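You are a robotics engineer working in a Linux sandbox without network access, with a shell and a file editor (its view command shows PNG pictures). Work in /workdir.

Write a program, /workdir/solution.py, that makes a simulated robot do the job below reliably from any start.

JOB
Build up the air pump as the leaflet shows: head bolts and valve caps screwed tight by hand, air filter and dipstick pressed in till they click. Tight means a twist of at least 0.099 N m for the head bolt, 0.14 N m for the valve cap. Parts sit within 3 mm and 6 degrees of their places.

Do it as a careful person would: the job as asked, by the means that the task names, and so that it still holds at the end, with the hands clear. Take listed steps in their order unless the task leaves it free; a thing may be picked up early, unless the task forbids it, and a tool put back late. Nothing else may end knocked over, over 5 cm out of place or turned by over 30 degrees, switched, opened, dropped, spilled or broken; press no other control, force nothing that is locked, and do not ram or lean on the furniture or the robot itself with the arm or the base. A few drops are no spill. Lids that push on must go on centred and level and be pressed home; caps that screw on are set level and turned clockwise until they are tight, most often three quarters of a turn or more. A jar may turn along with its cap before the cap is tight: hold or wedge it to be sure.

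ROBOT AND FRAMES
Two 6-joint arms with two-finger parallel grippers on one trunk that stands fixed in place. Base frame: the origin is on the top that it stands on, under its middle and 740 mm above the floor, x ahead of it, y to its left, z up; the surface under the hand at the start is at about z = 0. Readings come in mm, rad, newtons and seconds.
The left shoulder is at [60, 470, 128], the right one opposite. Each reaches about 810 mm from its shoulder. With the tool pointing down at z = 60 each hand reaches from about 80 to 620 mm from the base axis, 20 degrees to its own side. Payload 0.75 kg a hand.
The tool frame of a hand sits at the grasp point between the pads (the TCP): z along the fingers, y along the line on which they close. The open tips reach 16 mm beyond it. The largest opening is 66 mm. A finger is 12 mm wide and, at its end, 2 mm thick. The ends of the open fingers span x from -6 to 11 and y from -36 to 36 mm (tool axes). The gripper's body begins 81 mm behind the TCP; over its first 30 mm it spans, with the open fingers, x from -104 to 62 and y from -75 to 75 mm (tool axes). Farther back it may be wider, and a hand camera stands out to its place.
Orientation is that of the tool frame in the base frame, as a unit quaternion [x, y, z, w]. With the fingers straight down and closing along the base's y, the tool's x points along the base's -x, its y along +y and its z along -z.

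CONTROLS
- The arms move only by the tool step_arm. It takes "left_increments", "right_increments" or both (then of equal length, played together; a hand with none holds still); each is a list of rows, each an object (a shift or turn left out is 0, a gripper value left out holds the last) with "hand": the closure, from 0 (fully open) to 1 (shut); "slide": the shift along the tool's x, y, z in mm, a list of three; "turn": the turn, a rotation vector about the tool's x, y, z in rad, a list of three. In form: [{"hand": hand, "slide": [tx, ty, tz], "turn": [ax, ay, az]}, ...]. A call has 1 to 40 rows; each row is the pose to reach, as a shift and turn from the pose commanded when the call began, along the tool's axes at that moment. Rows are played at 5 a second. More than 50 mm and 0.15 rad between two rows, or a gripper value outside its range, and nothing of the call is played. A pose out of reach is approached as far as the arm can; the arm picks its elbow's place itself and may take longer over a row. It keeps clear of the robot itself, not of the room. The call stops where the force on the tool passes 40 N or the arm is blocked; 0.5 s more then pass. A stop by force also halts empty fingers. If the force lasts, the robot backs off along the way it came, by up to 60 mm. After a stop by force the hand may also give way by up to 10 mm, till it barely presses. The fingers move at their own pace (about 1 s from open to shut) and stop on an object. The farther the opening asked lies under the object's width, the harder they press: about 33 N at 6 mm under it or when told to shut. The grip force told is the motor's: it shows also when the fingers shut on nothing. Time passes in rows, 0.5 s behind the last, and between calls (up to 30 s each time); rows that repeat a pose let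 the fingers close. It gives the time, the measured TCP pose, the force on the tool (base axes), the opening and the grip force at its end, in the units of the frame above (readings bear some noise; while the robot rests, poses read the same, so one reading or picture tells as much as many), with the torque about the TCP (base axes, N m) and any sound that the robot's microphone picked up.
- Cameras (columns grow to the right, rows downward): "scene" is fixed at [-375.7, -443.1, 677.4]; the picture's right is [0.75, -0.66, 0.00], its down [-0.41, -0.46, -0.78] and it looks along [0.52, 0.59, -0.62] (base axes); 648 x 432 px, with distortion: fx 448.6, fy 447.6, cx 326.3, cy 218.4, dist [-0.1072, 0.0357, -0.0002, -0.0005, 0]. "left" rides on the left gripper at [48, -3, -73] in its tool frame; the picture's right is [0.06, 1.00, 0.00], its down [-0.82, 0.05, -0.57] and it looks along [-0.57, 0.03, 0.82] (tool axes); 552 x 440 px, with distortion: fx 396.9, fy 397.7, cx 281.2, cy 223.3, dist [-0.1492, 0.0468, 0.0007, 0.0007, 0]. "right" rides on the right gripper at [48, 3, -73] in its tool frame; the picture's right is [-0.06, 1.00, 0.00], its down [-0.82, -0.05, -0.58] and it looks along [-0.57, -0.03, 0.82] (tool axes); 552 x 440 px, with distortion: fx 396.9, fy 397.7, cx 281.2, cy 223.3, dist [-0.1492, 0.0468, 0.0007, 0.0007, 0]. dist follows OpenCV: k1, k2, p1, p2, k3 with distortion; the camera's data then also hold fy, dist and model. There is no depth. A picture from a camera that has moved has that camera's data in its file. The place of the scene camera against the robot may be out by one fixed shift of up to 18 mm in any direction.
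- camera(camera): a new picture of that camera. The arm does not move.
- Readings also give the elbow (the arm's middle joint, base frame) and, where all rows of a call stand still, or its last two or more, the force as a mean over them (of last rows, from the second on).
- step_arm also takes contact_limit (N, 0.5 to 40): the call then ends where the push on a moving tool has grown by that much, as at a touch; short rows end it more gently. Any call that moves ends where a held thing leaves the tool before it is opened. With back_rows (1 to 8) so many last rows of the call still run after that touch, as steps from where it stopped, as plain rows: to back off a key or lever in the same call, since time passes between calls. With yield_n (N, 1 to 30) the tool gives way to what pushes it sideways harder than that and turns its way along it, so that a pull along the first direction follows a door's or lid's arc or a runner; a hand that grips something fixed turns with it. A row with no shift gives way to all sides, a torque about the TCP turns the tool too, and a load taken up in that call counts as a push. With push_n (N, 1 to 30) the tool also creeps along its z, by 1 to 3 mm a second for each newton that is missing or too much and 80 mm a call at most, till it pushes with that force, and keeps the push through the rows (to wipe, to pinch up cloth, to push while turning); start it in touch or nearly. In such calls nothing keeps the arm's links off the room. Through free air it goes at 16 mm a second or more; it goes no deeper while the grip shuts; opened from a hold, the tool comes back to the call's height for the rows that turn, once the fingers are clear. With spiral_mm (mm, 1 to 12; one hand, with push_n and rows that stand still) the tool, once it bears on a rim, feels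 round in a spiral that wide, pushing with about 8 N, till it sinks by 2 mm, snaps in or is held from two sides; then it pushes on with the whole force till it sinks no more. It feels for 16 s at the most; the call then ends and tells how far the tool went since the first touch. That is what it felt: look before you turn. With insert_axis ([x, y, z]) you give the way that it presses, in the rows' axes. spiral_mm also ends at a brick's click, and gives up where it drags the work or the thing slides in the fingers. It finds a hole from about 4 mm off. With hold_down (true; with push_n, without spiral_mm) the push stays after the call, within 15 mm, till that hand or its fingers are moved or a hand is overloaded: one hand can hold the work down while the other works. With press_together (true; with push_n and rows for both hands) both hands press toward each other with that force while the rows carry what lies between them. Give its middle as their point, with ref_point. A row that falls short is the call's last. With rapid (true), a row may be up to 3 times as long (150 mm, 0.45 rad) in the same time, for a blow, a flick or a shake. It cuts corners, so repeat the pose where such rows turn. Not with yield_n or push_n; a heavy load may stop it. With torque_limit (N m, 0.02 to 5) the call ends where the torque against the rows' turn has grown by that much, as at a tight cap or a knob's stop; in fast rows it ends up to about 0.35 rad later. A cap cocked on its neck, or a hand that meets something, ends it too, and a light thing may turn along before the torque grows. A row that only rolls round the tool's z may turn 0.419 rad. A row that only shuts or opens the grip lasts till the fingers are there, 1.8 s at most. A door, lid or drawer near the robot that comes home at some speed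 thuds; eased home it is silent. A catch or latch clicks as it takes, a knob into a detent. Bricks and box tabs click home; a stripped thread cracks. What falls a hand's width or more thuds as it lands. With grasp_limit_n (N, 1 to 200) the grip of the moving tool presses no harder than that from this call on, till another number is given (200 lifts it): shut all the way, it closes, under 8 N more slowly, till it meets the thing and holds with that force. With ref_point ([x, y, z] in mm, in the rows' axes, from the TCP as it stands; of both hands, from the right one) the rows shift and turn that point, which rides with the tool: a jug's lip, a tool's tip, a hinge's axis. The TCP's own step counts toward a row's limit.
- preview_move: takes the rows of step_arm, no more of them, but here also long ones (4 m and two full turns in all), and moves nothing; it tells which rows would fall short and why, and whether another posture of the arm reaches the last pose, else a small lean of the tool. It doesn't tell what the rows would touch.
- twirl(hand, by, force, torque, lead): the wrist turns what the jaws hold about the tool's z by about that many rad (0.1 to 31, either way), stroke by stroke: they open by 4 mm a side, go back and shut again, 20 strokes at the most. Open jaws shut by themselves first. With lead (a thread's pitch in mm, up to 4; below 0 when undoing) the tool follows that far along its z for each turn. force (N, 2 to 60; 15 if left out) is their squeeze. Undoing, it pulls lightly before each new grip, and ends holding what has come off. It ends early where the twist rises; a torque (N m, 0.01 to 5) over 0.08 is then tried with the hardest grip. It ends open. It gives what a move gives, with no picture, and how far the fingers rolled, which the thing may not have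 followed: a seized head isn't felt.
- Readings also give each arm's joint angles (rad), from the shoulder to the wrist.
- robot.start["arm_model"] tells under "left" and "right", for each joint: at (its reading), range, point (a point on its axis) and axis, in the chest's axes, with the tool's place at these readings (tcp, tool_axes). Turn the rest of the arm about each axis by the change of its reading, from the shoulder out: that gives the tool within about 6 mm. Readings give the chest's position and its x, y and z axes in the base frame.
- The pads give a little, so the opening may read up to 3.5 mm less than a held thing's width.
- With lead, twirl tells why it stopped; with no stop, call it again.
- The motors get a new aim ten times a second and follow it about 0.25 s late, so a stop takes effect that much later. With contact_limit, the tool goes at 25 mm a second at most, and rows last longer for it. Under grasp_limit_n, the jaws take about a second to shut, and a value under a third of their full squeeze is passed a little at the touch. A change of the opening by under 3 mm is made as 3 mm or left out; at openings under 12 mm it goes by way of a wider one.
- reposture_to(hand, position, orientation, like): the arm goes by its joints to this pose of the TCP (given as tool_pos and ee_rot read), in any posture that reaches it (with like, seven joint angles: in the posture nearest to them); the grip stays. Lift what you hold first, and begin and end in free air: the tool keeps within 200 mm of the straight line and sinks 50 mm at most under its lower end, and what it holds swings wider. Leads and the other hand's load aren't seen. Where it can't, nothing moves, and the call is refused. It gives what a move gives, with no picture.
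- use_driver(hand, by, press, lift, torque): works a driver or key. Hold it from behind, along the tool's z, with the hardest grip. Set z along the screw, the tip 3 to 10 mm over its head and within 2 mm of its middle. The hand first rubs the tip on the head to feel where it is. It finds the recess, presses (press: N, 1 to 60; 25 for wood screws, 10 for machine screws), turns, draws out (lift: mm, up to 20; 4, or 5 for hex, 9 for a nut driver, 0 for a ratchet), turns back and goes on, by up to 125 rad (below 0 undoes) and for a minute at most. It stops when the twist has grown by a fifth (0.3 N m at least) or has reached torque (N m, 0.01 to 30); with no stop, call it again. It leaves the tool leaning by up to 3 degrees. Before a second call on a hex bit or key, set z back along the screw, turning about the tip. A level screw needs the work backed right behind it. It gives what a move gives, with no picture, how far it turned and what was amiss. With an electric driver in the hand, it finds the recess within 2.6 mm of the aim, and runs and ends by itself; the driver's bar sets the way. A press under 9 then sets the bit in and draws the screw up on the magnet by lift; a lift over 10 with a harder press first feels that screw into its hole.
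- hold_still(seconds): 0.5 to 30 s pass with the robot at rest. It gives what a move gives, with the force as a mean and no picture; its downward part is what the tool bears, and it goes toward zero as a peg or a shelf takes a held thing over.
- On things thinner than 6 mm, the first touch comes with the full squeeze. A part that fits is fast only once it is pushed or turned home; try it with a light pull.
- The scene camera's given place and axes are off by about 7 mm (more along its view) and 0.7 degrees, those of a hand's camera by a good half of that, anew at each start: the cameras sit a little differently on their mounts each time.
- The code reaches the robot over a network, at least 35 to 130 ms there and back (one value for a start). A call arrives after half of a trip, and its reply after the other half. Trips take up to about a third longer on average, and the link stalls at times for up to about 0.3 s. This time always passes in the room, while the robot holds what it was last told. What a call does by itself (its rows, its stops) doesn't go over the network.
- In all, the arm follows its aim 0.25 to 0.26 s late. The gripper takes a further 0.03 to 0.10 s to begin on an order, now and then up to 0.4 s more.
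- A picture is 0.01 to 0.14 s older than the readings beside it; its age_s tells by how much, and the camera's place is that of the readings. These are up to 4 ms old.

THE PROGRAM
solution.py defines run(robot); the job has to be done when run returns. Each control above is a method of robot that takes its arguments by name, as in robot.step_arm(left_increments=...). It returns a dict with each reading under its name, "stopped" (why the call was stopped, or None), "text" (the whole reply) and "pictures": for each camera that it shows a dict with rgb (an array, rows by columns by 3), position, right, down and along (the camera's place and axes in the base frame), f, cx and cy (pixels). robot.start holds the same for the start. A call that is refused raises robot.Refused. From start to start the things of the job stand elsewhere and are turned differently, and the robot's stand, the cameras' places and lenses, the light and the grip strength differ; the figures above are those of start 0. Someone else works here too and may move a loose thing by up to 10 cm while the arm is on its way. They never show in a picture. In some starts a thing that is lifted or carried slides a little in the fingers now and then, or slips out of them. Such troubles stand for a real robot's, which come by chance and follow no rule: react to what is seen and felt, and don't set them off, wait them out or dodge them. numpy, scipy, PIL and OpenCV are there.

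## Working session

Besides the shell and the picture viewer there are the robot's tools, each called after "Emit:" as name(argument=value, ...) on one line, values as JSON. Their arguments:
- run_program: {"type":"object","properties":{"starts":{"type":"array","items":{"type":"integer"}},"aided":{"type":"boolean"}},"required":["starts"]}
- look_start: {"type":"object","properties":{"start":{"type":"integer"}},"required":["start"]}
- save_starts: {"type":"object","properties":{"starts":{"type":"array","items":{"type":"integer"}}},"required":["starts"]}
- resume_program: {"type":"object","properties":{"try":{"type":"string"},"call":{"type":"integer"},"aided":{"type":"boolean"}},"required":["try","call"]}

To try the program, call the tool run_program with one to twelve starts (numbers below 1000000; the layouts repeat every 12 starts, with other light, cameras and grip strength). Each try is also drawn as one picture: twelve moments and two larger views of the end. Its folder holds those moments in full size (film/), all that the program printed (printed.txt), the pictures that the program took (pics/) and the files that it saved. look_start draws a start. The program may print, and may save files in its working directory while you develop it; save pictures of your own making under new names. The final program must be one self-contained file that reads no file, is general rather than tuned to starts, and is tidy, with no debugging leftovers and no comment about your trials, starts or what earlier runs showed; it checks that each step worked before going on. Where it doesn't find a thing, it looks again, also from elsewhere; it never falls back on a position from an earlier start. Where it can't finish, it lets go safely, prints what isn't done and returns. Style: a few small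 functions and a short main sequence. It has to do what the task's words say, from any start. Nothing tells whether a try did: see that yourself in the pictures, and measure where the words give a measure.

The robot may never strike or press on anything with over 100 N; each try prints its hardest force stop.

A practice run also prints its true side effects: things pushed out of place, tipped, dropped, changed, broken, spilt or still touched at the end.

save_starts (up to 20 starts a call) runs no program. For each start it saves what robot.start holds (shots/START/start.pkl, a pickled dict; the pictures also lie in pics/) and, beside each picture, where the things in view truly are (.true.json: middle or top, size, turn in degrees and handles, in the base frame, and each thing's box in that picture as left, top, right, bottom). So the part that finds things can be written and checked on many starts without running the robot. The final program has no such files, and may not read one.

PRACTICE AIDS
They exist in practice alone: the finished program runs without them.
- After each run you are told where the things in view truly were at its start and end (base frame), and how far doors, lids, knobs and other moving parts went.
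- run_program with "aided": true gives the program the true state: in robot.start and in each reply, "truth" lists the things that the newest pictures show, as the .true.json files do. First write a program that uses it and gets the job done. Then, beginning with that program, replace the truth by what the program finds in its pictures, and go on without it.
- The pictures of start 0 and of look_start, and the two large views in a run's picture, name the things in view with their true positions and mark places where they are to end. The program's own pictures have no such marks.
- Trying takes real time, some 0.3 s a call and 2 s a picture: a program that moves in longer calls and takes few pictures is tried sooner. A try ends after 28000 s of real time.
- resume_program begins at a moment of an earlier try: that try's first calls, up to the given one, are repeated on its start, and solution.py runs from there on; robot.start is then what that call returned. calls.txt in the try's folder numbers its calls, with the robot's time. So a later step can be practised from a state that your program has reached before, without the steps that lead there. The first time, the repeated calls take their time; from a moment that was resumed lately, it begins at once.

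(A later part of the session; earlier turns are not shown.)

View /workdir/v/sc0.png

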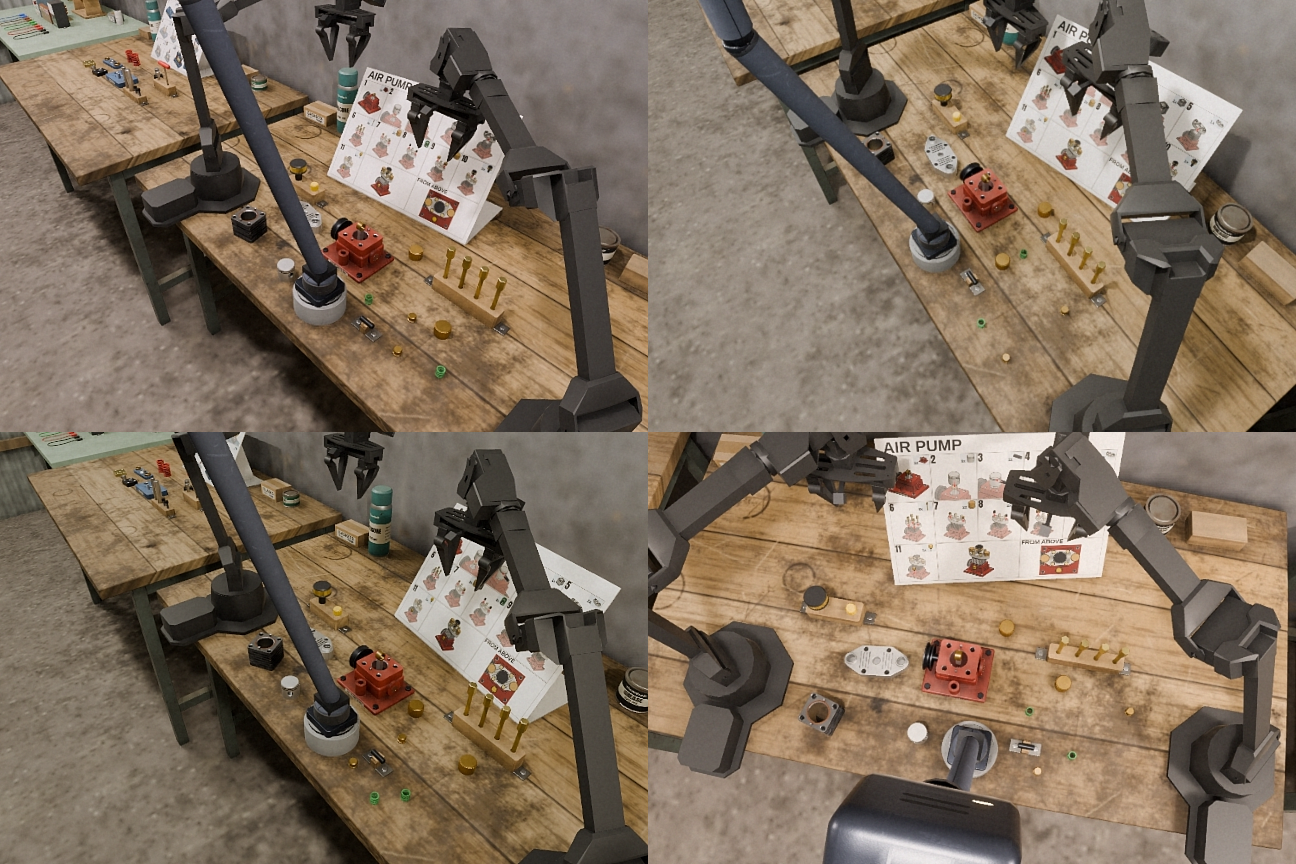

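View /workdir/v/sc1.png

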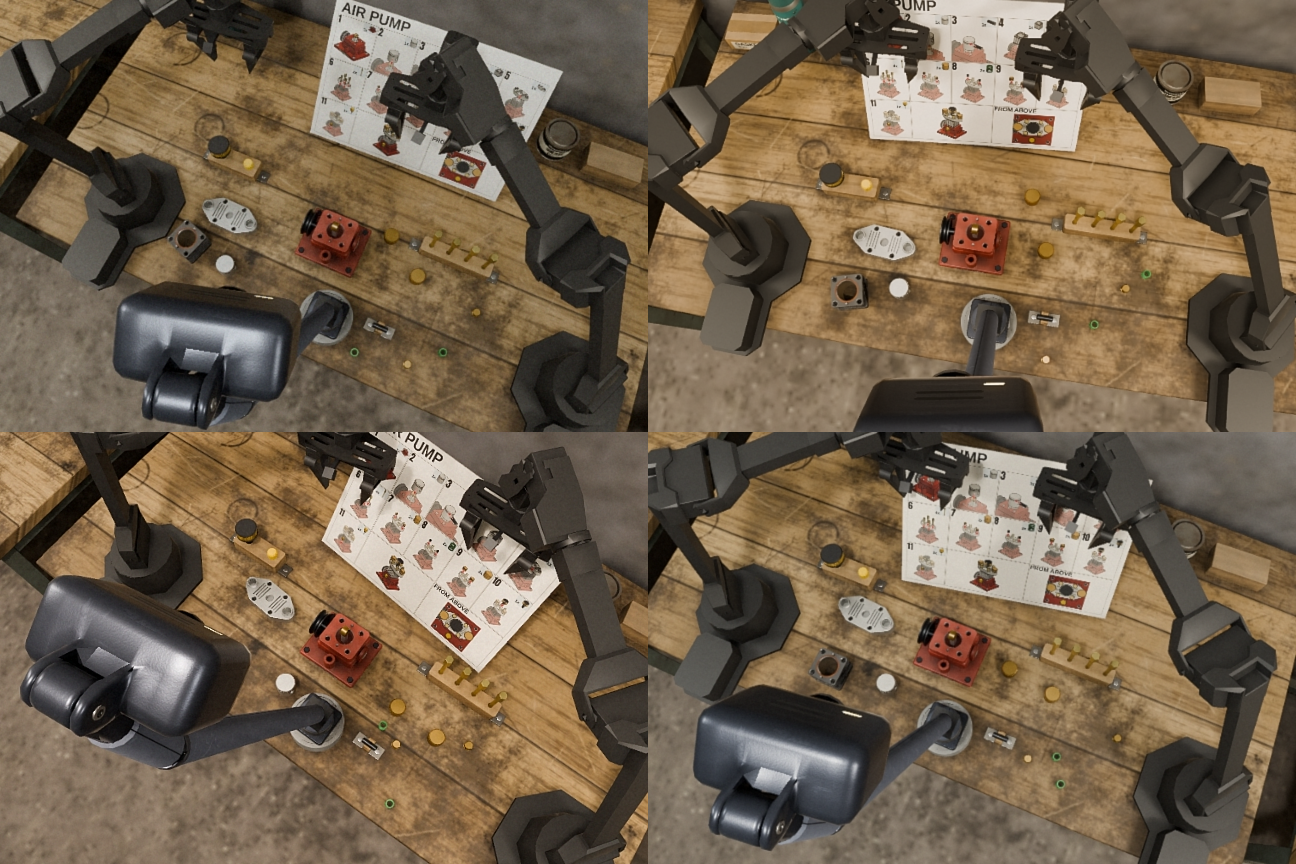

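View /workdir/v/sc2.png

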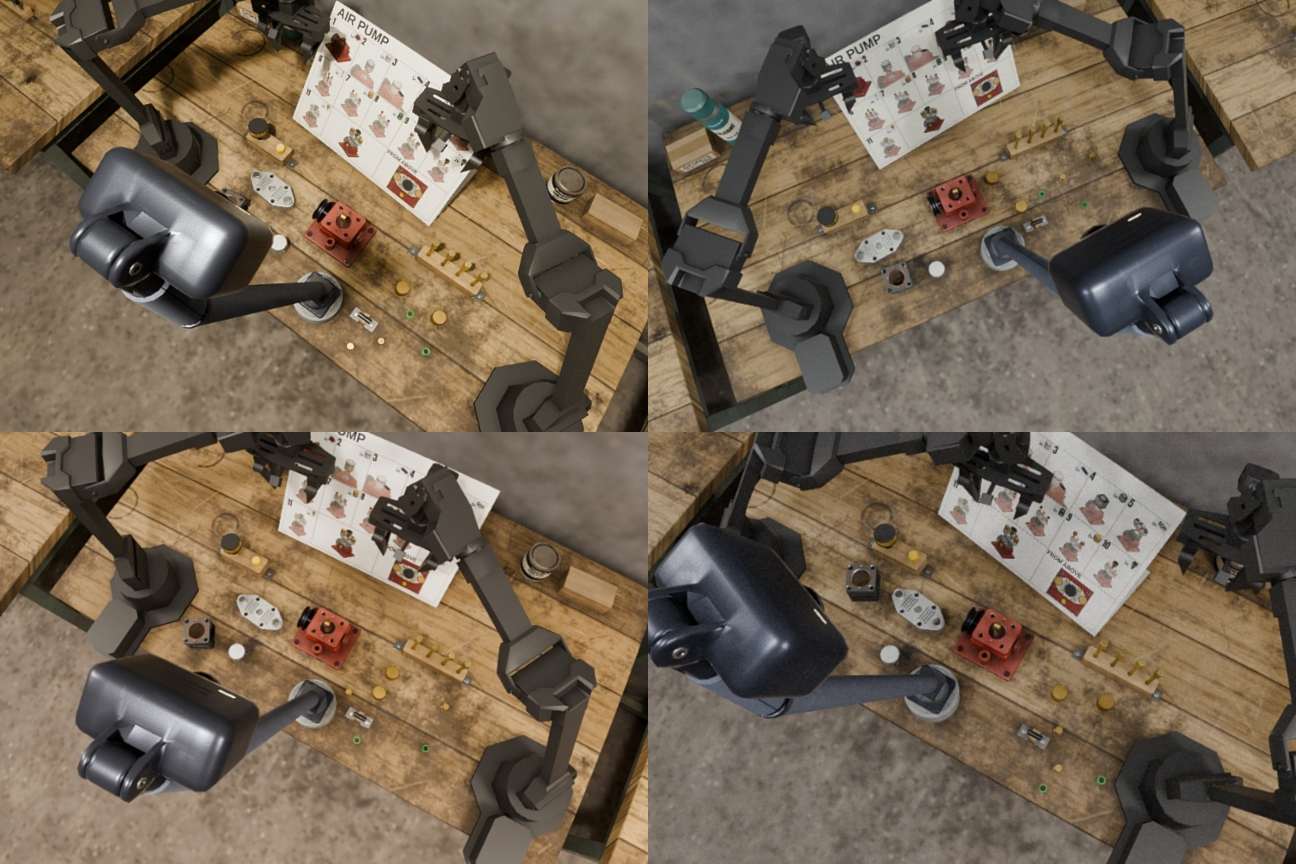

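```bash
mkdir -p /workdir/dev; cd /workdir; cat > dev/ex_base.py <<'EOF'
import numpy as np, pickle, cv2
from scipy.spatial.transform import Rotation as Rot

LOG=[]
class X:
    def __init__(s, robot):
        s.r=robot; s.last=robot.start; s.n=0
    def note(s, what, rep):
        s.last={**s.last, **rep}
        LOG.append((what,{k:v for k,v in rep.items()}))
        return rep
    def pose(s,h):
        return np.array(s.last[h+'_tool_pos']), Rot.from_quat(s.last[h+'_ee_rot']).as_matrix()
    def rows(s,h,p,R,hand=None,step=30,astep=0.12):
        p0,R0=s.pose(h)
        d=R0.T@(np.array(p,float)-p0); w=Rot.from_matrix(R0.T@R).as_rotvec()
        n=int(max(1,np.ceil(np.linalg.norm(d)/step),np.ceil(np.linalg.norm(w)/astep)))
        rows=[dict(slide=list(d*k/n),turn=list(w*k/n)) for k in range(1,n+1)]
        if hand is not None:
            for r in rows: r['hand']=hand
        return rows
    def go(s,h,p,R,hand=None,it=1,**kw):
        for i in range(it):
            rep=s.note('go',s.r.step_arm(**{h+'_increments':s.rows(h,p,R,hand)},**kw))
            p1,R1=s.pose(h)
            print('go',h,np.round(p,1),'err',np.round(p1-p,1),np.round(np.degrees(Rot.from_matrix(R1@R.T).as_rotvec()),1),rep['stopped'],rep[h+'_ft_force'],list(rep.get('pictures',{})))
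        return rep
    def pic(s,c):
        return s.note('pic',s.r.camera(camera=c))
    def save(s):
        pickle.dump(LOG,open('log.pkl','wb'))
def down(yaw,pitch=0,roll=0):
    return Rot.from_euler('z',yaw,degrees=True).as_matrix()@Rot.from_euler('y',pitch,degrees=True).as_matrix()@Rot.from_euler('x',roll,degrees=True).as_matrix()@np.diag([-1.,1,-1])
EOF
cat dev/ex_base.py > solution.py; cat >> solution.py <<'EOF'
def run(robot):
    x=X(robot)
    try:
        print(robot.start.get('truth'))
        r=x.go('left',[230,280,280],down(-45)); print(r['text'])
        x.go('left',[150,230,160],down(-90),it=2); r=x.pic('left'); print(r['text']); print(r.keys())
        x.go('left',[150,230,60],down(-90),it=2); x.pic('left')
        x.go('left',[150,230,160],down(-90))
        x.go('left',[220,300,130],down(-60),it=2); x.pic('left')
        x.go('left',[30,270,130],down(-90),it=1)
        x.go('left',[24,270,85],down(-90),it=2); x.pic('left')
        x.go('left',[10,150,130],down(-90),it=1)
        x.go('left',[0,104,55],down(-90),it=2); x.pic('left')
        x.go('left',[30,200,200],down(-90))
        x.go('left',[150,300,250],down(-90))
        x.go('right',[150,50,200],down(90),it=2); x.pic('right')
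        x.go('right',[145,50,130],down(90),it=2); x.pic('right')
        x.go('right',[145,50,130],down(45),it=2); x.pic('right')
        x.go('right',[145,50,130],down(0),it=2); x.pic('right')
        x.go('right',[145,50,160],down(90))
        x.go('right',[200,-180,160],down(30),it=2); x.pic('right')
        x.go('right',[80,-180,160],down(90),it=2); x.pic('right')
        x.go('right',[25,-110,50],down(90),it=2); x.pic('right')
        x.go('right',[40,-200,50],down(90),it=2); x.pic('right')
        x.pic('scene')
    finally:
        x.save()
EOF
```

```text
(no output)
```

Emit:
run_program(starts=[0], aided=true)

```text
start 0: the program ran to its end; ended at 48 s after 47 calls; force stops 0; side effects: none; picture: runs/002_start0/film.png
truly, at the start (base frame, mm): piston middle [0.0, 104.0, 17.0], turned -96.0 degrees; piston pin middle [25.0, -100.0, 21.0], turned 1.0 degrees; cylinder barrel middle [24.0, 270.0, 28.0], turned -77.0 degrees; cylinder head middle [148.0, 226.0, 14.0], turned -98.0 degrees; brass valve middle [27.0, -173.0, 7.0], turned -67.0 degrees; valve spring middle [75.0, -56.0, 8.0], turned -68.0 degrees; brass valve middle [103.0, -141.0, 7.0], turned -115.0 degrees; valve spring middle [48.0, -248.0, 8.0], turned -115.0 degrees; head bolt middle [210.0, -131.0, 57.0], turned -90.0 degrees; head bolt middle [210.0, -167.0, 57.0], turned -90.0 degrees; head bolt middle [210.0, -203.0, 57.0], turned -90.0 degrees; head bolt middle [210.0, -239.0, 57.0], turned -90.0 degrees; valve cap middle [244.0, -33.0, 11.0], turned -55.0 degrees; valve cap middle [120.0, -198.0, 11.0], turned -68.0 degrees; air filter middle [220.0, 336.0, 50.0], turned -90.0 degrees; dipstick middle [220.0, 274.0, 26.0], turned -90.0 degrees
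truly, at the end (base frame, mm): piston middle [0.0, 104.0, 17.0], turned -96.0 degrees; piston pin middle [25.0, -100.0, 21.0], turned 1.0 degrees; cylinder barrel middle [24.0, 270.0, 28.0], turned -77.0 degrees; cylinder head middle [148.0, 226.0, 14.0], turned -98.0 degrees; brass valve middle [27.0, -173.0, 7.0], turned -67.0 degrees; valve spring middle [75.0, -56.0, 8.0], turned -68.0 degrees; brass valve middle [103.0, -141.0, 7.0], turned -115.0 degrees; valve spring middle [48.0, -248.0, 8.0], turned -115.0 degrees; head bolt middle [210.0, -167.0, 57.0], turned -90.0 degrees; head bolt middle [210.0, -203.0, 57.0], turned -90.0 degrees; head bolt middle [210.0, -239.0, 57.0], turned -90.0 degrees; valve cap middle [244.0, -33.0, 11.0], turned -55.0 degrees; valve cap middle [120.0, -198.0, 11.0], turned -68.0 degrees; air filter middle [220.0, 336.0, 50.0], turned -90.0 degrees; dipstick middle [220.0, 274.0, 26.0], turned -90.0 degrees; crankcase middle [147.0, 51.0, 46.0], turned -90.0 degrees
 2.4] []
go left [150 230  60] err [ 0.3 -0.3 -0.3] [-0.1  0.1  0.3] None [1.4, 0.6, 3.3] []
go left [150 230 160] err [-1.8  2.4 -8.5] [ 1.2  0.6 -0. ] None [0.1, -1.2, -3.0] []
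go left [220 300 130] err [ 0.3 -3.7  5.5] [-0.6 -0.3 -0.4] None [2.3, -2.0, 1.0] []
go left [220 300 130] err [-0.1 -0.9  0.9] [-0.3 -0.1 -0. ] None [1.2, -2.4, 1.8] []
go left [ 30 270 130] err [ 2.3  5.2 -3.3] [ 0.4 -0.6  0.3] None [0.7, 2.9, -0.5] []
go left [ 24 270  85] err [ 1.2 -4.9  4.7] [-0.6 -0.1 -0.1] None [0.8, -0.8, 1.6] []
go left [ 24 270  85] err [-1.2 -0.9 -0.1] [-0.1  0.1 -0.1] None [-0.1, -0.5, 2.0] []
go left [ 10 150 130] err [-1.3  4.5 -5.3] [0.6 0.  0.3] None [0.5, 3.4, -0.9] []
go left [  0 104  55] err [ 4.3 18.9 26.4] [ 0.4  0.1 -0.2] None [0.8, 3.8, -0.1] []
go left [  0 104  55] err [ 4.3 18.6 26.5] [ 0.3  0.  -0.2] None [0.4, 3.8, -0.1] []
go left [ 30 200 200] err [ 0.3 -3.  -6.3] [ 0.6  0.  -0.2] None [-0.6, 0.0, -2.3] []
go left [150 300 250] err [-0.6  0.9  0. ] [-0.3  0.5  0.3] None [-0.9, -1.8, -2.0] []
go right [150  50 200] err [ 0.  -1.9  3.5] [-0.  -0.5 -0.2] None [-1.7, -8.5, -3.5] []
go right [150  50 200] err [-1.1 -0.2  0. ] [-0.1 -0.1  0.2] None [-1.5, -8.0, -2.0] []
go right [145  50 130] err [  4.2   1.6 -11.4] [-1.3  0.2  0.1] None [2.2, 9.9, 0.4] []
go right [145  50 130] err [-1.6 -0.4 -0.2] [ 0.2 -0.   0.2] None [2.5, 9.5, 0.5] []
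go right [145  50 130] err [-2.  -1.2  0.6] [0. 0. 0.] None [0.2, 4.3, 0.7] []
go right [145  50 130] err [-1.9 -0.9  1.3] [0.1 0.  0. ] None [0.2, -2.2, -1.7] []
go right [145  50 130] err [0.2 1.8 6.6] [ 1.  -0.1  0.2] None [0.6, 3.9, 1.6] []
go right [145  50 130] err [0.3 0.5 4.2] [ 0.5  0.  -0.2] None [-0.9, -4.3, -1.2] []
go right [145  50 160] err [ 0.4 -1.  -2.2] [-0.4  0.1 -0.6] None [-1.6, -8.8, -1.8] []
go right [ 200 -180  160] err [ 2.2  3.4 -1.9] [-0.1  0.3  0.5] None [1.7, 4.1, 1.6] []
go right [ 200 -180  160] err [0.7 0.1 0.2] [0.2 0.1 0.3] None [2.3, 4.5, 1.0] []
go right [  80 -180  160] err [ 1.4 -1.1  0.3] [ 0.1 -0.6 -0.9] None [0.2, 4.1, 0.8] []
go right [  80 -180  160] err [ 0.1 -1.1  0.1] [ 0.1 -0.2  0.3] None [0.4, 1.5, 0.5] []
go right [  25 -110   50] err [-0.1 -3.4  2. ] [-0.2 -0.2  0.5] None [0.8, -3.4, 0.1] []
go right [  25 -110   50] err [-2.3  0.2 -0.7] [-0.2  0.3  0. ] None [0.6, -3.6, 0.3] []
go right [  40 -200   50] err [-1.1  5.  -1.8] [ 0.   0.3 -0.4] None [-0.2, 3.9, -0.8] []
go right [  40 -200   50] err [ 1.6  0.  -0.9] [ 0.2 -0.3  0. ] None [0.2, 4.4, -0.9] []
```

```bash
cd /workdir/runs/002_start0; ls . pics film; cat calls.txt | head -8; sed -n 2,60p printed.txt | cut -c1-400; python3 -c "
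import pickle
L=pickle.load(open('log.pkl','rb'))
for w,r in L:
    if 'short' in r['text'] or 'reach' in r['text']: print(r['text'][:600]); break
"
```

```text
.:
calls.txt
film
film.png
log.pkl
pics
printed.txt
solution.py

film:
00_0s.png
01_6s.png
02_13s.png
03_18s.png
04_25s.png
05_31s.png
06_31s.png
07_37s.png
08_43s.png
09_48s.png
10_48s.png
11_48s.png

pics:
000_left.json
000_left.png
000_right.json
000_right.png
000_scene.json
000_scene.png
004_left.json
004_left.png
008_left.json
008_left.png
012_left.json
012_left.png
017_left.json
017_left.png
022_left.json
022_left.png
028_right.json
028_right.png
031_right.json
031_right.png
035_right.json
035_right.png
038_right.json
038_right.png
043_right.json
043_right.png
047_right.json
047_right.png
050_right.json
050_right.png
054_right.json
054_right.png
055_scene.json
055_scene.png
1 2.0 s step_arm
2 4.0 s step_arm
3 4.7 s step_arm
4 4.8 s camera
5 6.2 s step_arm
6 6.9 s step_arm
7 7.0 s camera
8 8.4 s step_arm
go left [230 280 280] err [ 1.   0.  -0.2] [0.2 0.3 0.4] None [2.4, -2.8, 2.3] []
clock: 2.0
left_tool_pos: [231.0, 280.0, 279.8]
left_ee_rot: [0.379, 0.925, 0.001, -0.003]
left_ft_force: [2.4, -2.8, 2.3]
left_moment: [0.07, 0.12, 0.0]
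left_opening: 65.9
left_finger_force: 0.0
left_joint angles: [0.838, -0.323, 0.0, 1.733, 0.002, 1.74, 0.058]
left_elbow: [34.1, 499.1, 431.0]
right_tool_pos: [288.7, -14.7, 241.2]
right_ee_rot: [-0.002, 1.0, -0.008, -0.005]
right_ft_force: [4.1, 5.2, 2.4]
right_moment: [-0.13, 0.05, -0.03]
right_opening: 65.9
right_finger_force: 0.0
right_joint angles: [1.105, 0.7, 0.0, 0.452, 0.002, 2.007, 1.101]
right_elbow: [166.8, -256.9, 319.0]
left joints allow a turn about the tool's z of: [2.967, -2.967]
chest position: [-0.0, 0.1, 127.9]
chest axes: [[1.0, 0.0, 0.0], [0.0, 1.0, 0.0], [0.0, 0.0, 1.0]]
go left [150 230 160] err [-0.3  0.6  2. ] [-0.5 -0.8  0.2] None [-0.1, 1.0, 1.2] []
go left [150 230 160] err [-0.4 -0.2 -1.8] [ 0.  -0.2 -0.6] None [-0.8, 1.0, -0.7] []
taken
dict_keys(['stopped', 'text', 'taken', 'truth', 'pictures'])
go left [150 230  60] err [ 1.  -0.5  2.6] [-0.   0.3 -0.2] None [0.8, 0.3, 2.4] []
go left [150 230  60] err [ 0.3 -0.3 -0.3] [-0.1  0.1  0.3] None [1.4, 0.6, 3.3] []
go left [150 230 160] err [-1.8  2.4 -8.5] [ 1.2  0.6 -0. ] None [0.1, -1.2, -3.0] []
go left [220 300 130] err [ 0.3 -3.7  5.5] [-0.6 -0.3 -0.4] None [2.3, -2.0, 1.0] []
go left [220 300 130] err [-0.1 -0.9  0.9] [-0.3 -0.1 -0. ] None [1.2, -2.4, 1.8] []
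go left [ 30 270 130] err [ 2.3  5.2 -3.3] [ 0.4 -0.6  0.3] None [0.7, 2.9, -0.5] []
go left [ 24 270  85] err [ 1.2 -4.9  4.7] [-0.6 -0.1 -0.1] None [0.8, -0.8, 1.6] []
go left [ 24 270  85] err [-1.2 -0.9 -0.1] [-0.1  0.1 -0.1] None [-0.1, -0.5, 2.0] []
go left [ 10 150 130] err [-1.3  4.5 -5.3] [0.6 0.  0.3] None [0.5, 3.4, -0.9] []
go left [  0 104  55] err [ 4.3 18.9 26.4] [ 0.4  0.1 -0.2] None [0.8, 3.8, -0.1] []
go left [  0 104  55] err [ 4.3 18.6 26.5] [ 0.3  0.  -0.2] None [0.4, 3.8, -0.1] []
go left [ 30 200 200] err [ 0.3 -3.  -6.3] [ 0.6  0.  -0.2] None [-0.6, 0.0, -2.3] []
go left [150 300 250] err [-0.6  0.9  0. ] [-0.3  0.5  0.3] None [-0.9, -1.8, -2.0] []
go right [150  50 200] err [ 0.  -1.9  3.5] [-0.  -0.5 -0.2] None [-1.7, -8.5, -3.5] []
go right [150  50 200] err [-1.1 -0.2  0. ] [-0.1 -0.1  0.2] None [-1.5, -8.0, -2.0] []
go right [145  50 130] err [  4.2   1.6 -11.4] [-1.3  0.2  0.1] None [2.2, 9.9, 0.4] []
go right [145  50 130] err [-1.6 -0.4 -0.2] [ 0.2 -0.   0.2] None [2.5, 9.5, 0.5] []
go right [145  50 130] err [-2.  -1.2  0.6] [0. 0. 0.] None [0.2, 4.3, 0.7] []
go right [145  50 130] err [-1.9 -0.9  1.3] [0.1 0.  0. ] None [0.2, -2.2, -1.7] []
go right [145  50 130] err [0.2 1.8 6.6] [ 1.  -0.1  0.2] None [0.6, 3.9, 1.6] []
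go right [145  50 130] err [0.3 0.5 4.2] [ 0.5  0.  -0.2] None [-0.9, -4.3, -1.2] []
go right [145  50 160] err [ 0.4 -1.  -2.2] [-0.4  0.1 -0.6] None [-1.6, -8.8, -1.8] []
go right [ 200 -180  160] err [ 2.2  3.4 -1.9] [-0.1  0.3  0.5] None [1.7, 4.1, 1.6] []
go right [ 200 -180  160] err [0.7 0.1 0.2] [0.2 0.1 0.3] None [2.3, 4.5, 1.0] []
go right [  80 -180  160] err [ 1.4 -1.1  0.3] [ 0.1 -0.6 -0.9] None [0.2, 4.1, 0.8] []
go right [  80 -180  160] err [ 0.1 -1.1  0.1] [ 0.1 -0.2  0.3] None [0.4, 1.5, 0.5] []
go right [  25 -110   50] err [-0.1 -3.4  2. ] [-0.2 -0.2  0.5] None [0.8, -3.4, 0.1] []
go right [  25 -110   50] err [-2.3  0.2 -0.7] [-0.2  0.3  0. ] None [0.6, -3.6, 0.3] []
go right [  40 -200   50] err [-1.1  5.  -1.8] [ 0.   0.3 -0.4] None [-0.2, 3.9, -0.8] []
go right [  40 -200   50] err [ 1.6  0.  -0.9] [ 0.2 -0.3  0. ] None [0.2, 4.4, -0.9] []
clock: 17.3
left_tool_pos: [4.3, 122.9, 81.4]
left_ee_rot: [0.708, 0.706, 0.002, -0.003]
left_ft_force: [0.8, 3.8, -0.1]
left_moment: [0.1, 0.01, 0.02]
left_opening: 65.9
left_finger_force: 0.1
left_joint angles: [1.73, 0.094, 0.0, 1.962, 0.002, 1.093, 0.155]
left_elbow: [46.1, 383.0, 421.1]
left hand out of reach, approached as far as the arm can: row 3 (row 3: the arm would meet the robot's body; short by 31.0 mm and 0.0 rad)
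right_tool_pos: [288.4, -14.9, 241.4]
right_ee_rot: [-0.002, 1.0, -0.008, -0.005]
right_ft_force: [1.6, 2.8, 1.1]
right_moment: [-0.04, 0.02, -0.01]
right_opening: 65.9
```

```bash
cd /workdir; cat > dev/sheet.py <<'EOF'
import sys,cv2,numpy as np,os
def sheet(files,out,cols=3,scale=1.0,label=True):
    ims=[]
    for f in files:
        im=cv2.imread(f) if isinstance(f,str) else f.copy()
        im=cv2.resize(im,None,fx=scale,fy=scale,interpolation=cv2.INTER_CUBIC if scale>1 else cv2.INTER_AREA)
        if label and isinstance(f,str): cv2.putText(im,os.path.basename(f)[:-4],(4,14),0,0.5,(0,255,255),1)
        ims.append(im)
    H=max(i.shape[0] for i in ims); W=max(i.shape[1] for i in ims)
    rows=(len(ims)+cols-1)//cols
    S=np.zeros((rows*H,cols*W,3),np.uint8)
    for k,im in enumerate(ims):
        S[k//cols*H:k//cols*H+im.shape[0],k%cols*W:k%cols*W+im.shape[1]]=im
    cv2.imwrite(out,S)
if __name__=='__main__':
    sheet(sys.argv[4:],sys.argv[1],int(sys.argv[2]),float(sys.argv[3]))
EOF
P=runs/002_start0/pics; python3 dev/sheet.py v/a.png 3 1 $P/004_left.png $P/008_left.png $P/012_left.png $P/017_left.png $P/022_left.png $P/028_right.png;  python3 dev/sheet.py v/b.png 3 1 $P/031_right.png $P/035_right.png $P/038_right.png $P/043_right.png $P/047_right.png $P/050_right.png
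```

```text
(no output)
```

View /workdir/v/a.png

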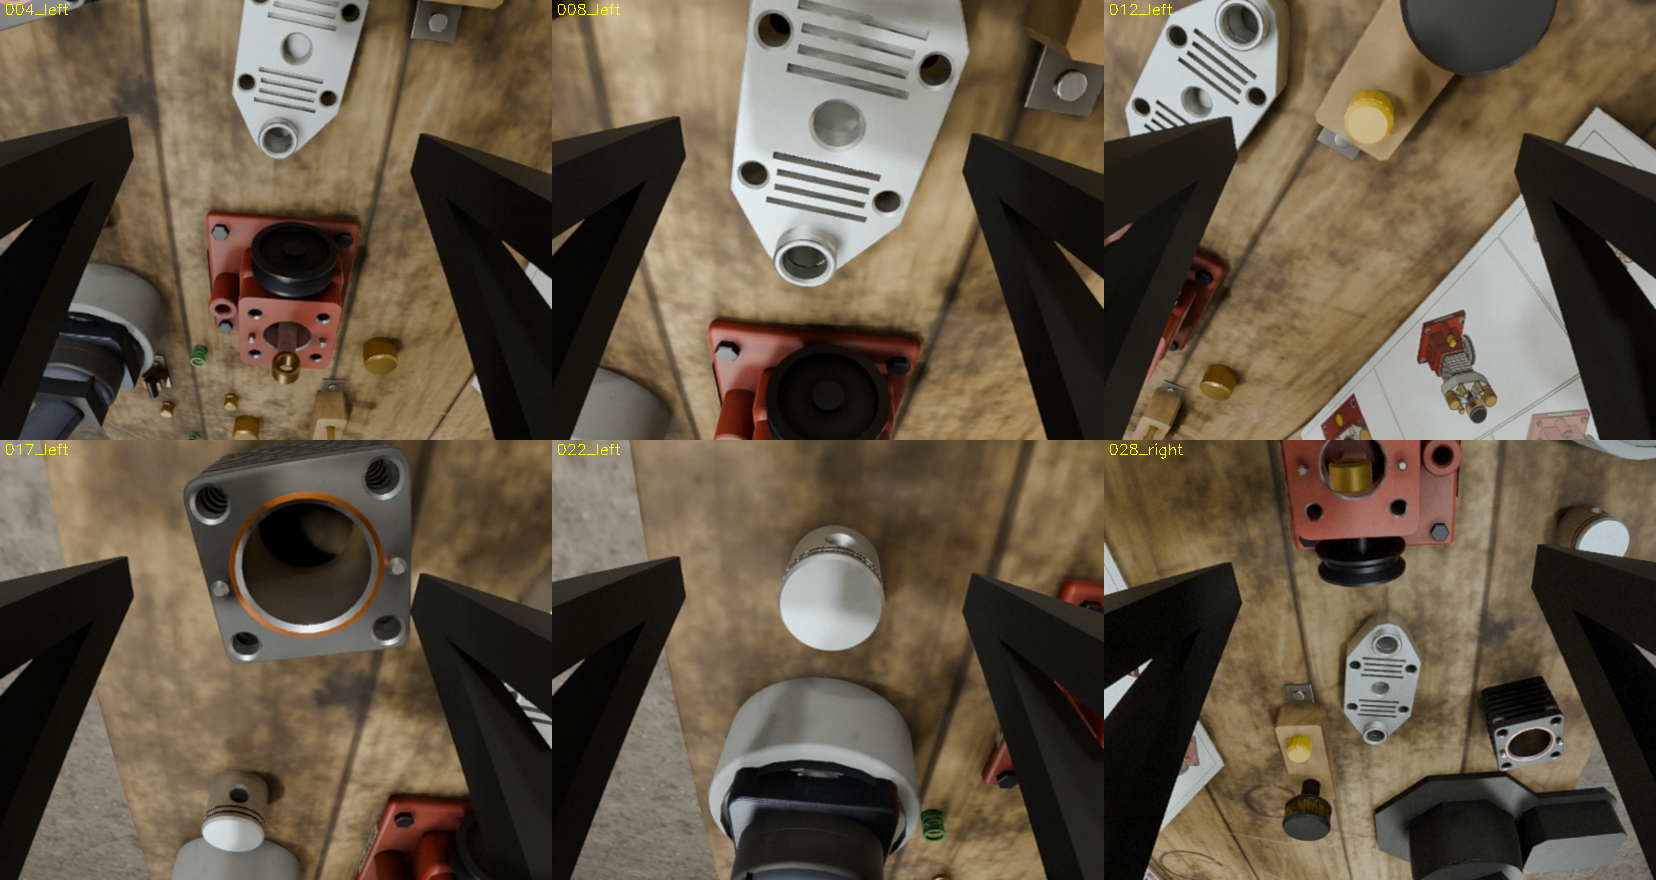

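View /workdir/v/b.png

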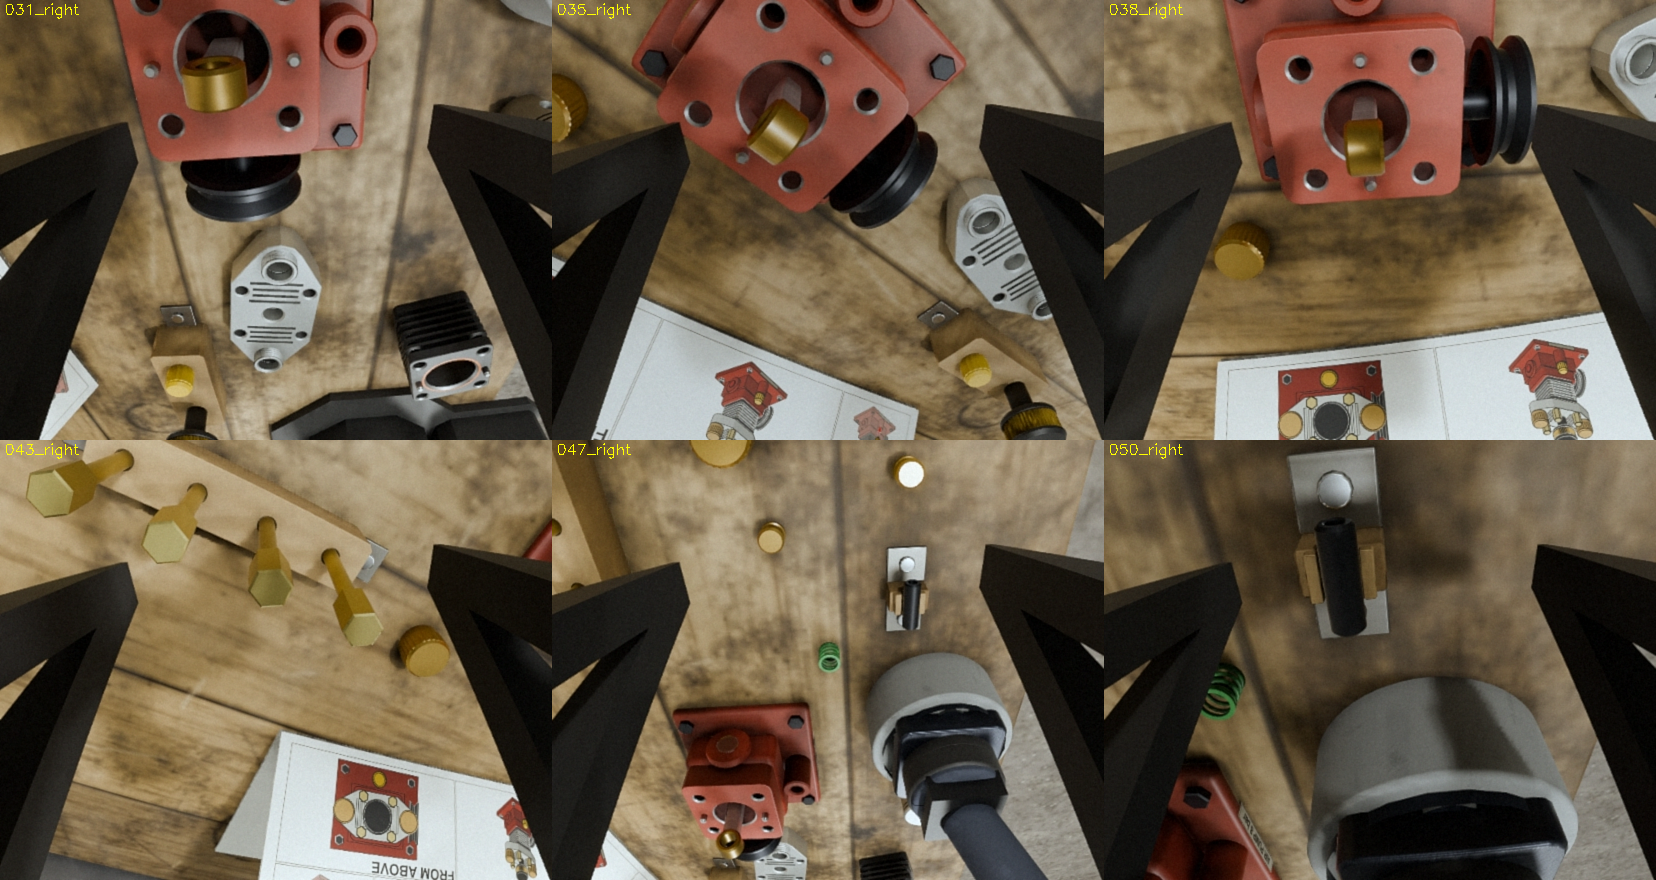

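```bash
cd /workdir; cat > dev/ex_kin.py <<'EOF'
J=[0,1,3,4,5,6]
class Kin:
    def __init__(s,start,h):
        m=start['arm_model'][h]; c=np.array(start['chest position'])
        s.at=np.array(m['at'])[J]; s.pt=np.array(m['point'])[J]+c; s.ax=np.array(m['axis'])[J]; s.ax/=np.linalg.norm(s.ax,axis=1)[:,None]
        s.tcp=np.array(m['tcp'])+c; s.R=Rot.from_matrix(np.array(m['tool_axes']).T).as_matrix(); s.rng=np.array(m['range'])[J]
    def fk(s,q):
        R=np.eye(3); t=np.zeros(3); A=[];P=[]
        for i in range(6):
            A.append(R@s.ax[i]); P.append(R@s.pt[i]+t)
            Q=Rot.from_rotvec(s.ax[i]*(q[i]-s.at[i])).as_matrix()
            t=t+R@(s.pt[i]-Q@s.pt[i]); R=R@Q
        p=R@s.tcp+t; A=np.array(A); P=np.array(P)
        return p,R@s.R,np.vstack([np.cross(A,p-P).T,A.T])
    def ik(s,p,R,q):
        q=np.array(q,float)
        for i in range(50):
            p0,R0,Jc=s.fk(q); e=np.r_[p-p0,Rot.from_matrix(R@R0.T).as_rotvec()]
            d=np.linalg.solve(Jc,e); m=np.abs(d).max(); q+=d*min(1,0.3/max(m,1e-12))
            if m<1e-7: break
        return q
EOF
cat dev/ex_base.py dev/ex_kin.py > solution.py; cat >> solution.py <<'EOF'
def run(robot):
    x=X(robot); D=[]; rs=np.random.RandomState(0)
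    try:
        for h,sg in (('left',1),('right',-1)):
            K=Kin(robot.start,h)
            qc=K.at.copy(); pc,Rc,_=K.fk(qc)
            def cmd(p,R,hold=0,tag=''):
                nonlocal pc,Rc,qc
                d=Rc.T@(p-pc); w=Rot.from_matrix(Rc.T@R).as_rotvec()
                n=int(max(1,np.ceil(np.linalg.norm(d)/30),np.ceil(np.linalg.norm(w)/.12)))
                rows=[dict(slide=list(d*k/n),turn=list(w*k/n)) for k in range(1,n+1)]
                rows+=[rows[-1]]*hold
                r=x.note('go',robot.step_arm(**{h+'_increments':rows}))
                pc,Rc=p,R; qc=K.ik(p,R,qc)
                pm,Rm=x.pose(h); qr=np.array(r[h+'_joint angles'])[J]
                D.append(dict(h=h,tag=tag,qc=qc.copy(),qr=qr,qm=K.ik(pm,Rm,qr),pc=pc,Rc=Rc,pm=pm,Rm=Rm,f=r[h+'_ft_force'],m=r[h+'_moment'],t=r['clock'],short='short by' in r['text']))
            cmd(np.array([220,sg*200,300.]),down(-sg*45))
            for P in ([147,50,200.],[100,sg*250,200.]):
                cmd(np.array(P),down(-sg*80),tag='go')
                q0=qc.copy()
                for j in range(6):
                    a=[.004,.004,.004,.012,.012,.012][j]
                    for k in [1,2,3,4,5,4,3,2,1,0,-1,-2,-3,-4,-5,0]:
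                        q=q0.copy(); q[j]+=a*k
                        p,R,_=K.fk(q); cmd(p,R,tag=f'j{j}')
            for i in range(25):
                cmd(np.array([rs.uniform(100,220),sg*rs.uniform(-50,300),rs.uniform(170,260)]),down(-sg*rs.uniform(30,120),rs.uniform(-10,10),rs.uniform(-10,10)),tag='rand')
                cmd(pc,Rc,hold=5,tag='hold')
            cmd(np.array([150,sg*300,280.]),down(-sg*80))
    finally:
        pickle.dump(D,open('D.pkl','wb')); x.save()
EOF
```

```text
(no output)
```

Emit:
run_program(starts=[0,1,2])

```text
start 0: the program ran to its end; ended at 501 s after 492 calls; force stops 0; side effects: none; picture: runs/003_start0/film.png
truly, at the start (base frame, mm): piston middle [0.0, 104.0, 17.0], turned -96.0 degrees; piston pin middle [25.0, -100.0, 21.0], turned 1.0 degrees; cylinder barrel middle [24.0, 270.0, 28.0], turned -77.0 degrees; cylinder head middle [148.0, 226.0, 14.0], turned -98.0 degrees; brass valve middle [27.0, -173.0, 7.0], turned -67.0 degrees; valve spring middle [75.0, -56.0, 8.0], turned -68.0 degrees; brass valve middle [103.0, -141.0, 7.0], turned -115.0 degrees; valve spring middle [48.0, -248.0, 8.0], turned -115.0 degrees; head bolt middle [210.0, -131.0, 57.0], turned -90.0 degrees; head bolt middle [210.0, -167.0, 57.0], turned -90.0 degrees; head bolt middle [210.0, -203.0, 57.0], turned -90.0 degrees; head bolt middle [210.0, -239.0, 57.0], turned -90.0 degrees; valve cap middle [244.0, -33.0, 11.0], turned -55.0 degrees; valve cap middle [120.0, -198.0, 11.0], turned -68.0 degrees; air filter middle [220.0, 336.0, 50.0], turned -90.0 degrees; dipstick middle [220.0, 274.0, 26.0], turned -90.0 degrees
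truly, at the end (base frame, mm): piston middle [0.0, 104.0, 17.0], turned -96.0 degrees; piston pin middle [25.0, -100.0, 21.0], turned 1.0 degrees; cylinder barrel middle [24.0, 270.0, 28.0], turned -77.0 degrees; cylinder head middle [148.0, 226.0, 14.0], turned -98.0 degrees; brass valve middle [27.0, -173.0, 7.0], turned -67.0 degrees; valve spring middle [75.0, -56.0, 8.0], turned -68.0 degrees; brass valve middle [103.0, -141.0, 7.0], turned -115.0 degrees; valve spring middle [48.0, -248.0, 8.0], turned -115.0 degrees; head bolt middle [210.0, -131.0, 57.0], turned -90.0 degrees; head bolt middle [210.0, -167.0, 57.0], turned -90.0 degrees; head bolt middle [210.0, -203.0, 57.0], turned -90.0 degrees; head bolt middle [210.0, -239.0, 57.0], turned -90.0 degrees; valve cap middle [244.0, -33.0, 11.0], turned -55.0 degrees; valve cap middle [120.0, -198.0, 11.0], turned -68.0 degrees; air filter middle [220.0, 336.0, 50.0], turned -90.0 degrees; dipstick middle [220.0, 274.0, 26.0], turned -90.0 degrees

start 1: the program ran to its end; ended at 508 s after 492 calls; force stops 1, the hardest at 58 N; side effects: none; picture: runs/003_start1/film.png
truly, at the start (base frame, mm): piston middle [42.0, 112.0, 17.0], turned -60.0 degrees; piston pin middle [25.0, -100.0, 21.0], turned 1.0 degrees; cylinder barrel middle [12.0, 293.0, 28.0], turned -80.0 degrees; cylinder head middle [134.0, 206.0, 14.0], turned -96.0 degrees; brass valve middle [138.0, -248.0, 7.0], turned -97.0 degrees; valve spring middle [145.0, -107.0, 8.0], turned -125.0 degrees; brass valve middle [-7.0, -262.0, 7.0], turned -84.0 degrees; valve spring middle [-9.0, -183.0, 8.0], turned -92.0 degrees; head bolt middle [210.0, -131.0, 57.0], turned -90.0 degrees; head bolt middle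 [210.0, -167.0, 57.0], turned -90.0 degrees; head bolt middle [210.0, -203.0, 57.0], turned -90.0 degrees; head bolt middle [210.0, -239.0, 57.0], turned -90.0 degrees; valve cap middle [98.0, -99.0, 11.0], turned -107.0 degrees; valve cap middle [245.0, -46.0, 11.0], turned -88.0 degrees; air filter middle [220.0, 336.0, 50.0], turned -90.0 degrees; dipstick middle [220.0, 274.0, 26.0], turned -90.0 degrees
truly, at the end (base frame, mm): piston middle [42.0, 112.0, 17.0], turned -60.0 degrees; piston pin middle [25.0, -100.0, 21.0], turned 1.0 degrees; cylinder barrel middle [12.0, 293.0, 28.0], turned -80.0 degrees; cylinder head middle [134.0, 206.0, 14.0], turned -96.0 degrees; valve spring middle [145.0, -107.0, 8.0], turned -125.0 degrees; brass valve middle [-7.0, -262.0, 7.0], turned -84.0 degrees; valve spring middle [-9.0, -183.0, 8.0], turned -92.0 degrees; head bolt middle [210.0, -131.0, 57.0], turned -90.0 degrees; head bolt middle [210.0, -167.0, 57.0], turned -90.0 degrees; head bolt middle [210.0, -203.0, 57.0], turned -90.0 degrees; head bolt middle [210.0, -239.0, 57.0], turned -90.0 degrees; valve cap middle [98.0, -99.0, 11.0], turned -107.0 degrees; valve cap middle [245.0, -46.0, 11.0], turned -88.0 degrees; air filter middle [220.0, 336.0, 50.0], turned -90.0 degrees; dipstick middle [220.0, 274.0, 26.0], turned -90.0 degrees; crankcase middle [147.0, 51.0, 46.0], turned -90.0 degrees

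start 2: the program ran to its end; ended at 495 s after 492 calls; force stops 1, the hardest at 53 N; side effects: none; picture: runs/003_start2/film.png
truly, at the start (base frame, mm): piston middle [-1.0, 138.0, 17.0], turned -125.0 degrees; piston pin middle [25.0, -100.0, 21.0], turned 1.0 degrees; cylinder barrel middle [15.0, 258.0, 28.0], turned -60.0 degrees; cylinder head middle [123.0, 240.0, 14.0], turned -83.0 degrees; brass valve middle [-12.0, -78.0, 7.0], turned -104.0 degrees; valve spring middle [16.0, -180.0, 8.0], turned -72.0 degrees; brass valve middle [94.0, -87.0, 7.0], turned -104.0 degrees; valve spring middle [-29.0, -154.0, 8.0], turned -87.0 degrees; head bolt middle [210.0, -131.0, 57.0], turned -90.0 degrees; head bolt middle [210.0, -167.0, 57.0], turned -90.0 degrees; head bolt middle [210.0, -203.0, 57.0], turned -90.0 degrees; head bolt middle [210.0, -239.0, 57.0], turned -90.0 degrees; valve cap middle [164.0, -50.0, 11.0], turned -107.0 degrees; valve cap middle [141.0, -201.0, 11.0], turned -111.0 degrees; air filter middle [220.0, 336.0, 50.0], turned -90.0 degrees; dipstick middle [220.0, 274.0, 26.0], turned -90.0 degrees
truly, at the end (base frame, mm): piston middle [-1.0, 138.0, 17.0], turned -125.0 degrees; piston pin middle [25.0, -100.0, 21.0], turned 1.0 degrees; cylinder barrel middle [15.0, 258.0, 28.0], turned -60.0 degrees; cylinder head middle [123.0, 240.0, 14.0], turned -83.0 degrees; brass valve middle [-12.0, -78.0, 7.0], turned -104.0 degrees; valve spring middle [16.0, -180.0, 8.0], turned -72.0 degrees; brass valve middle [94.0, -87.0, 7.0], turned -104.0 degrees; valve spring middle [-29.0, -154.0, 8.0], turned -87.0 degrees; head bolt middle [210.0, -131.0, 57.0], turned -90.0 degrees; head bolt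 middle [210.0, -167.0, 57.0], turned -90.0 degrees; head bolt middle [210.0, -203.0, 57.0], turned -90.0 degrees; head bolt middle [210.0, -239.0, 57.0], turned -90.0 degrees; valve cap middle [164.0, -50.0, 11.0], turned -107.0 degrees; valve cap middle [141.0, -201.0, 11.0], turned -111.0 degrees; air filter middle [220.0, 336.0, 50.0], turned -90.0 degrees; dipstick middle [220.0, 274.0, 26.0], turned -90.0 degrees
```

```bash
ls /workdir/runs
```

```text
002_start0
003_start0
003_start1
003_start2
```

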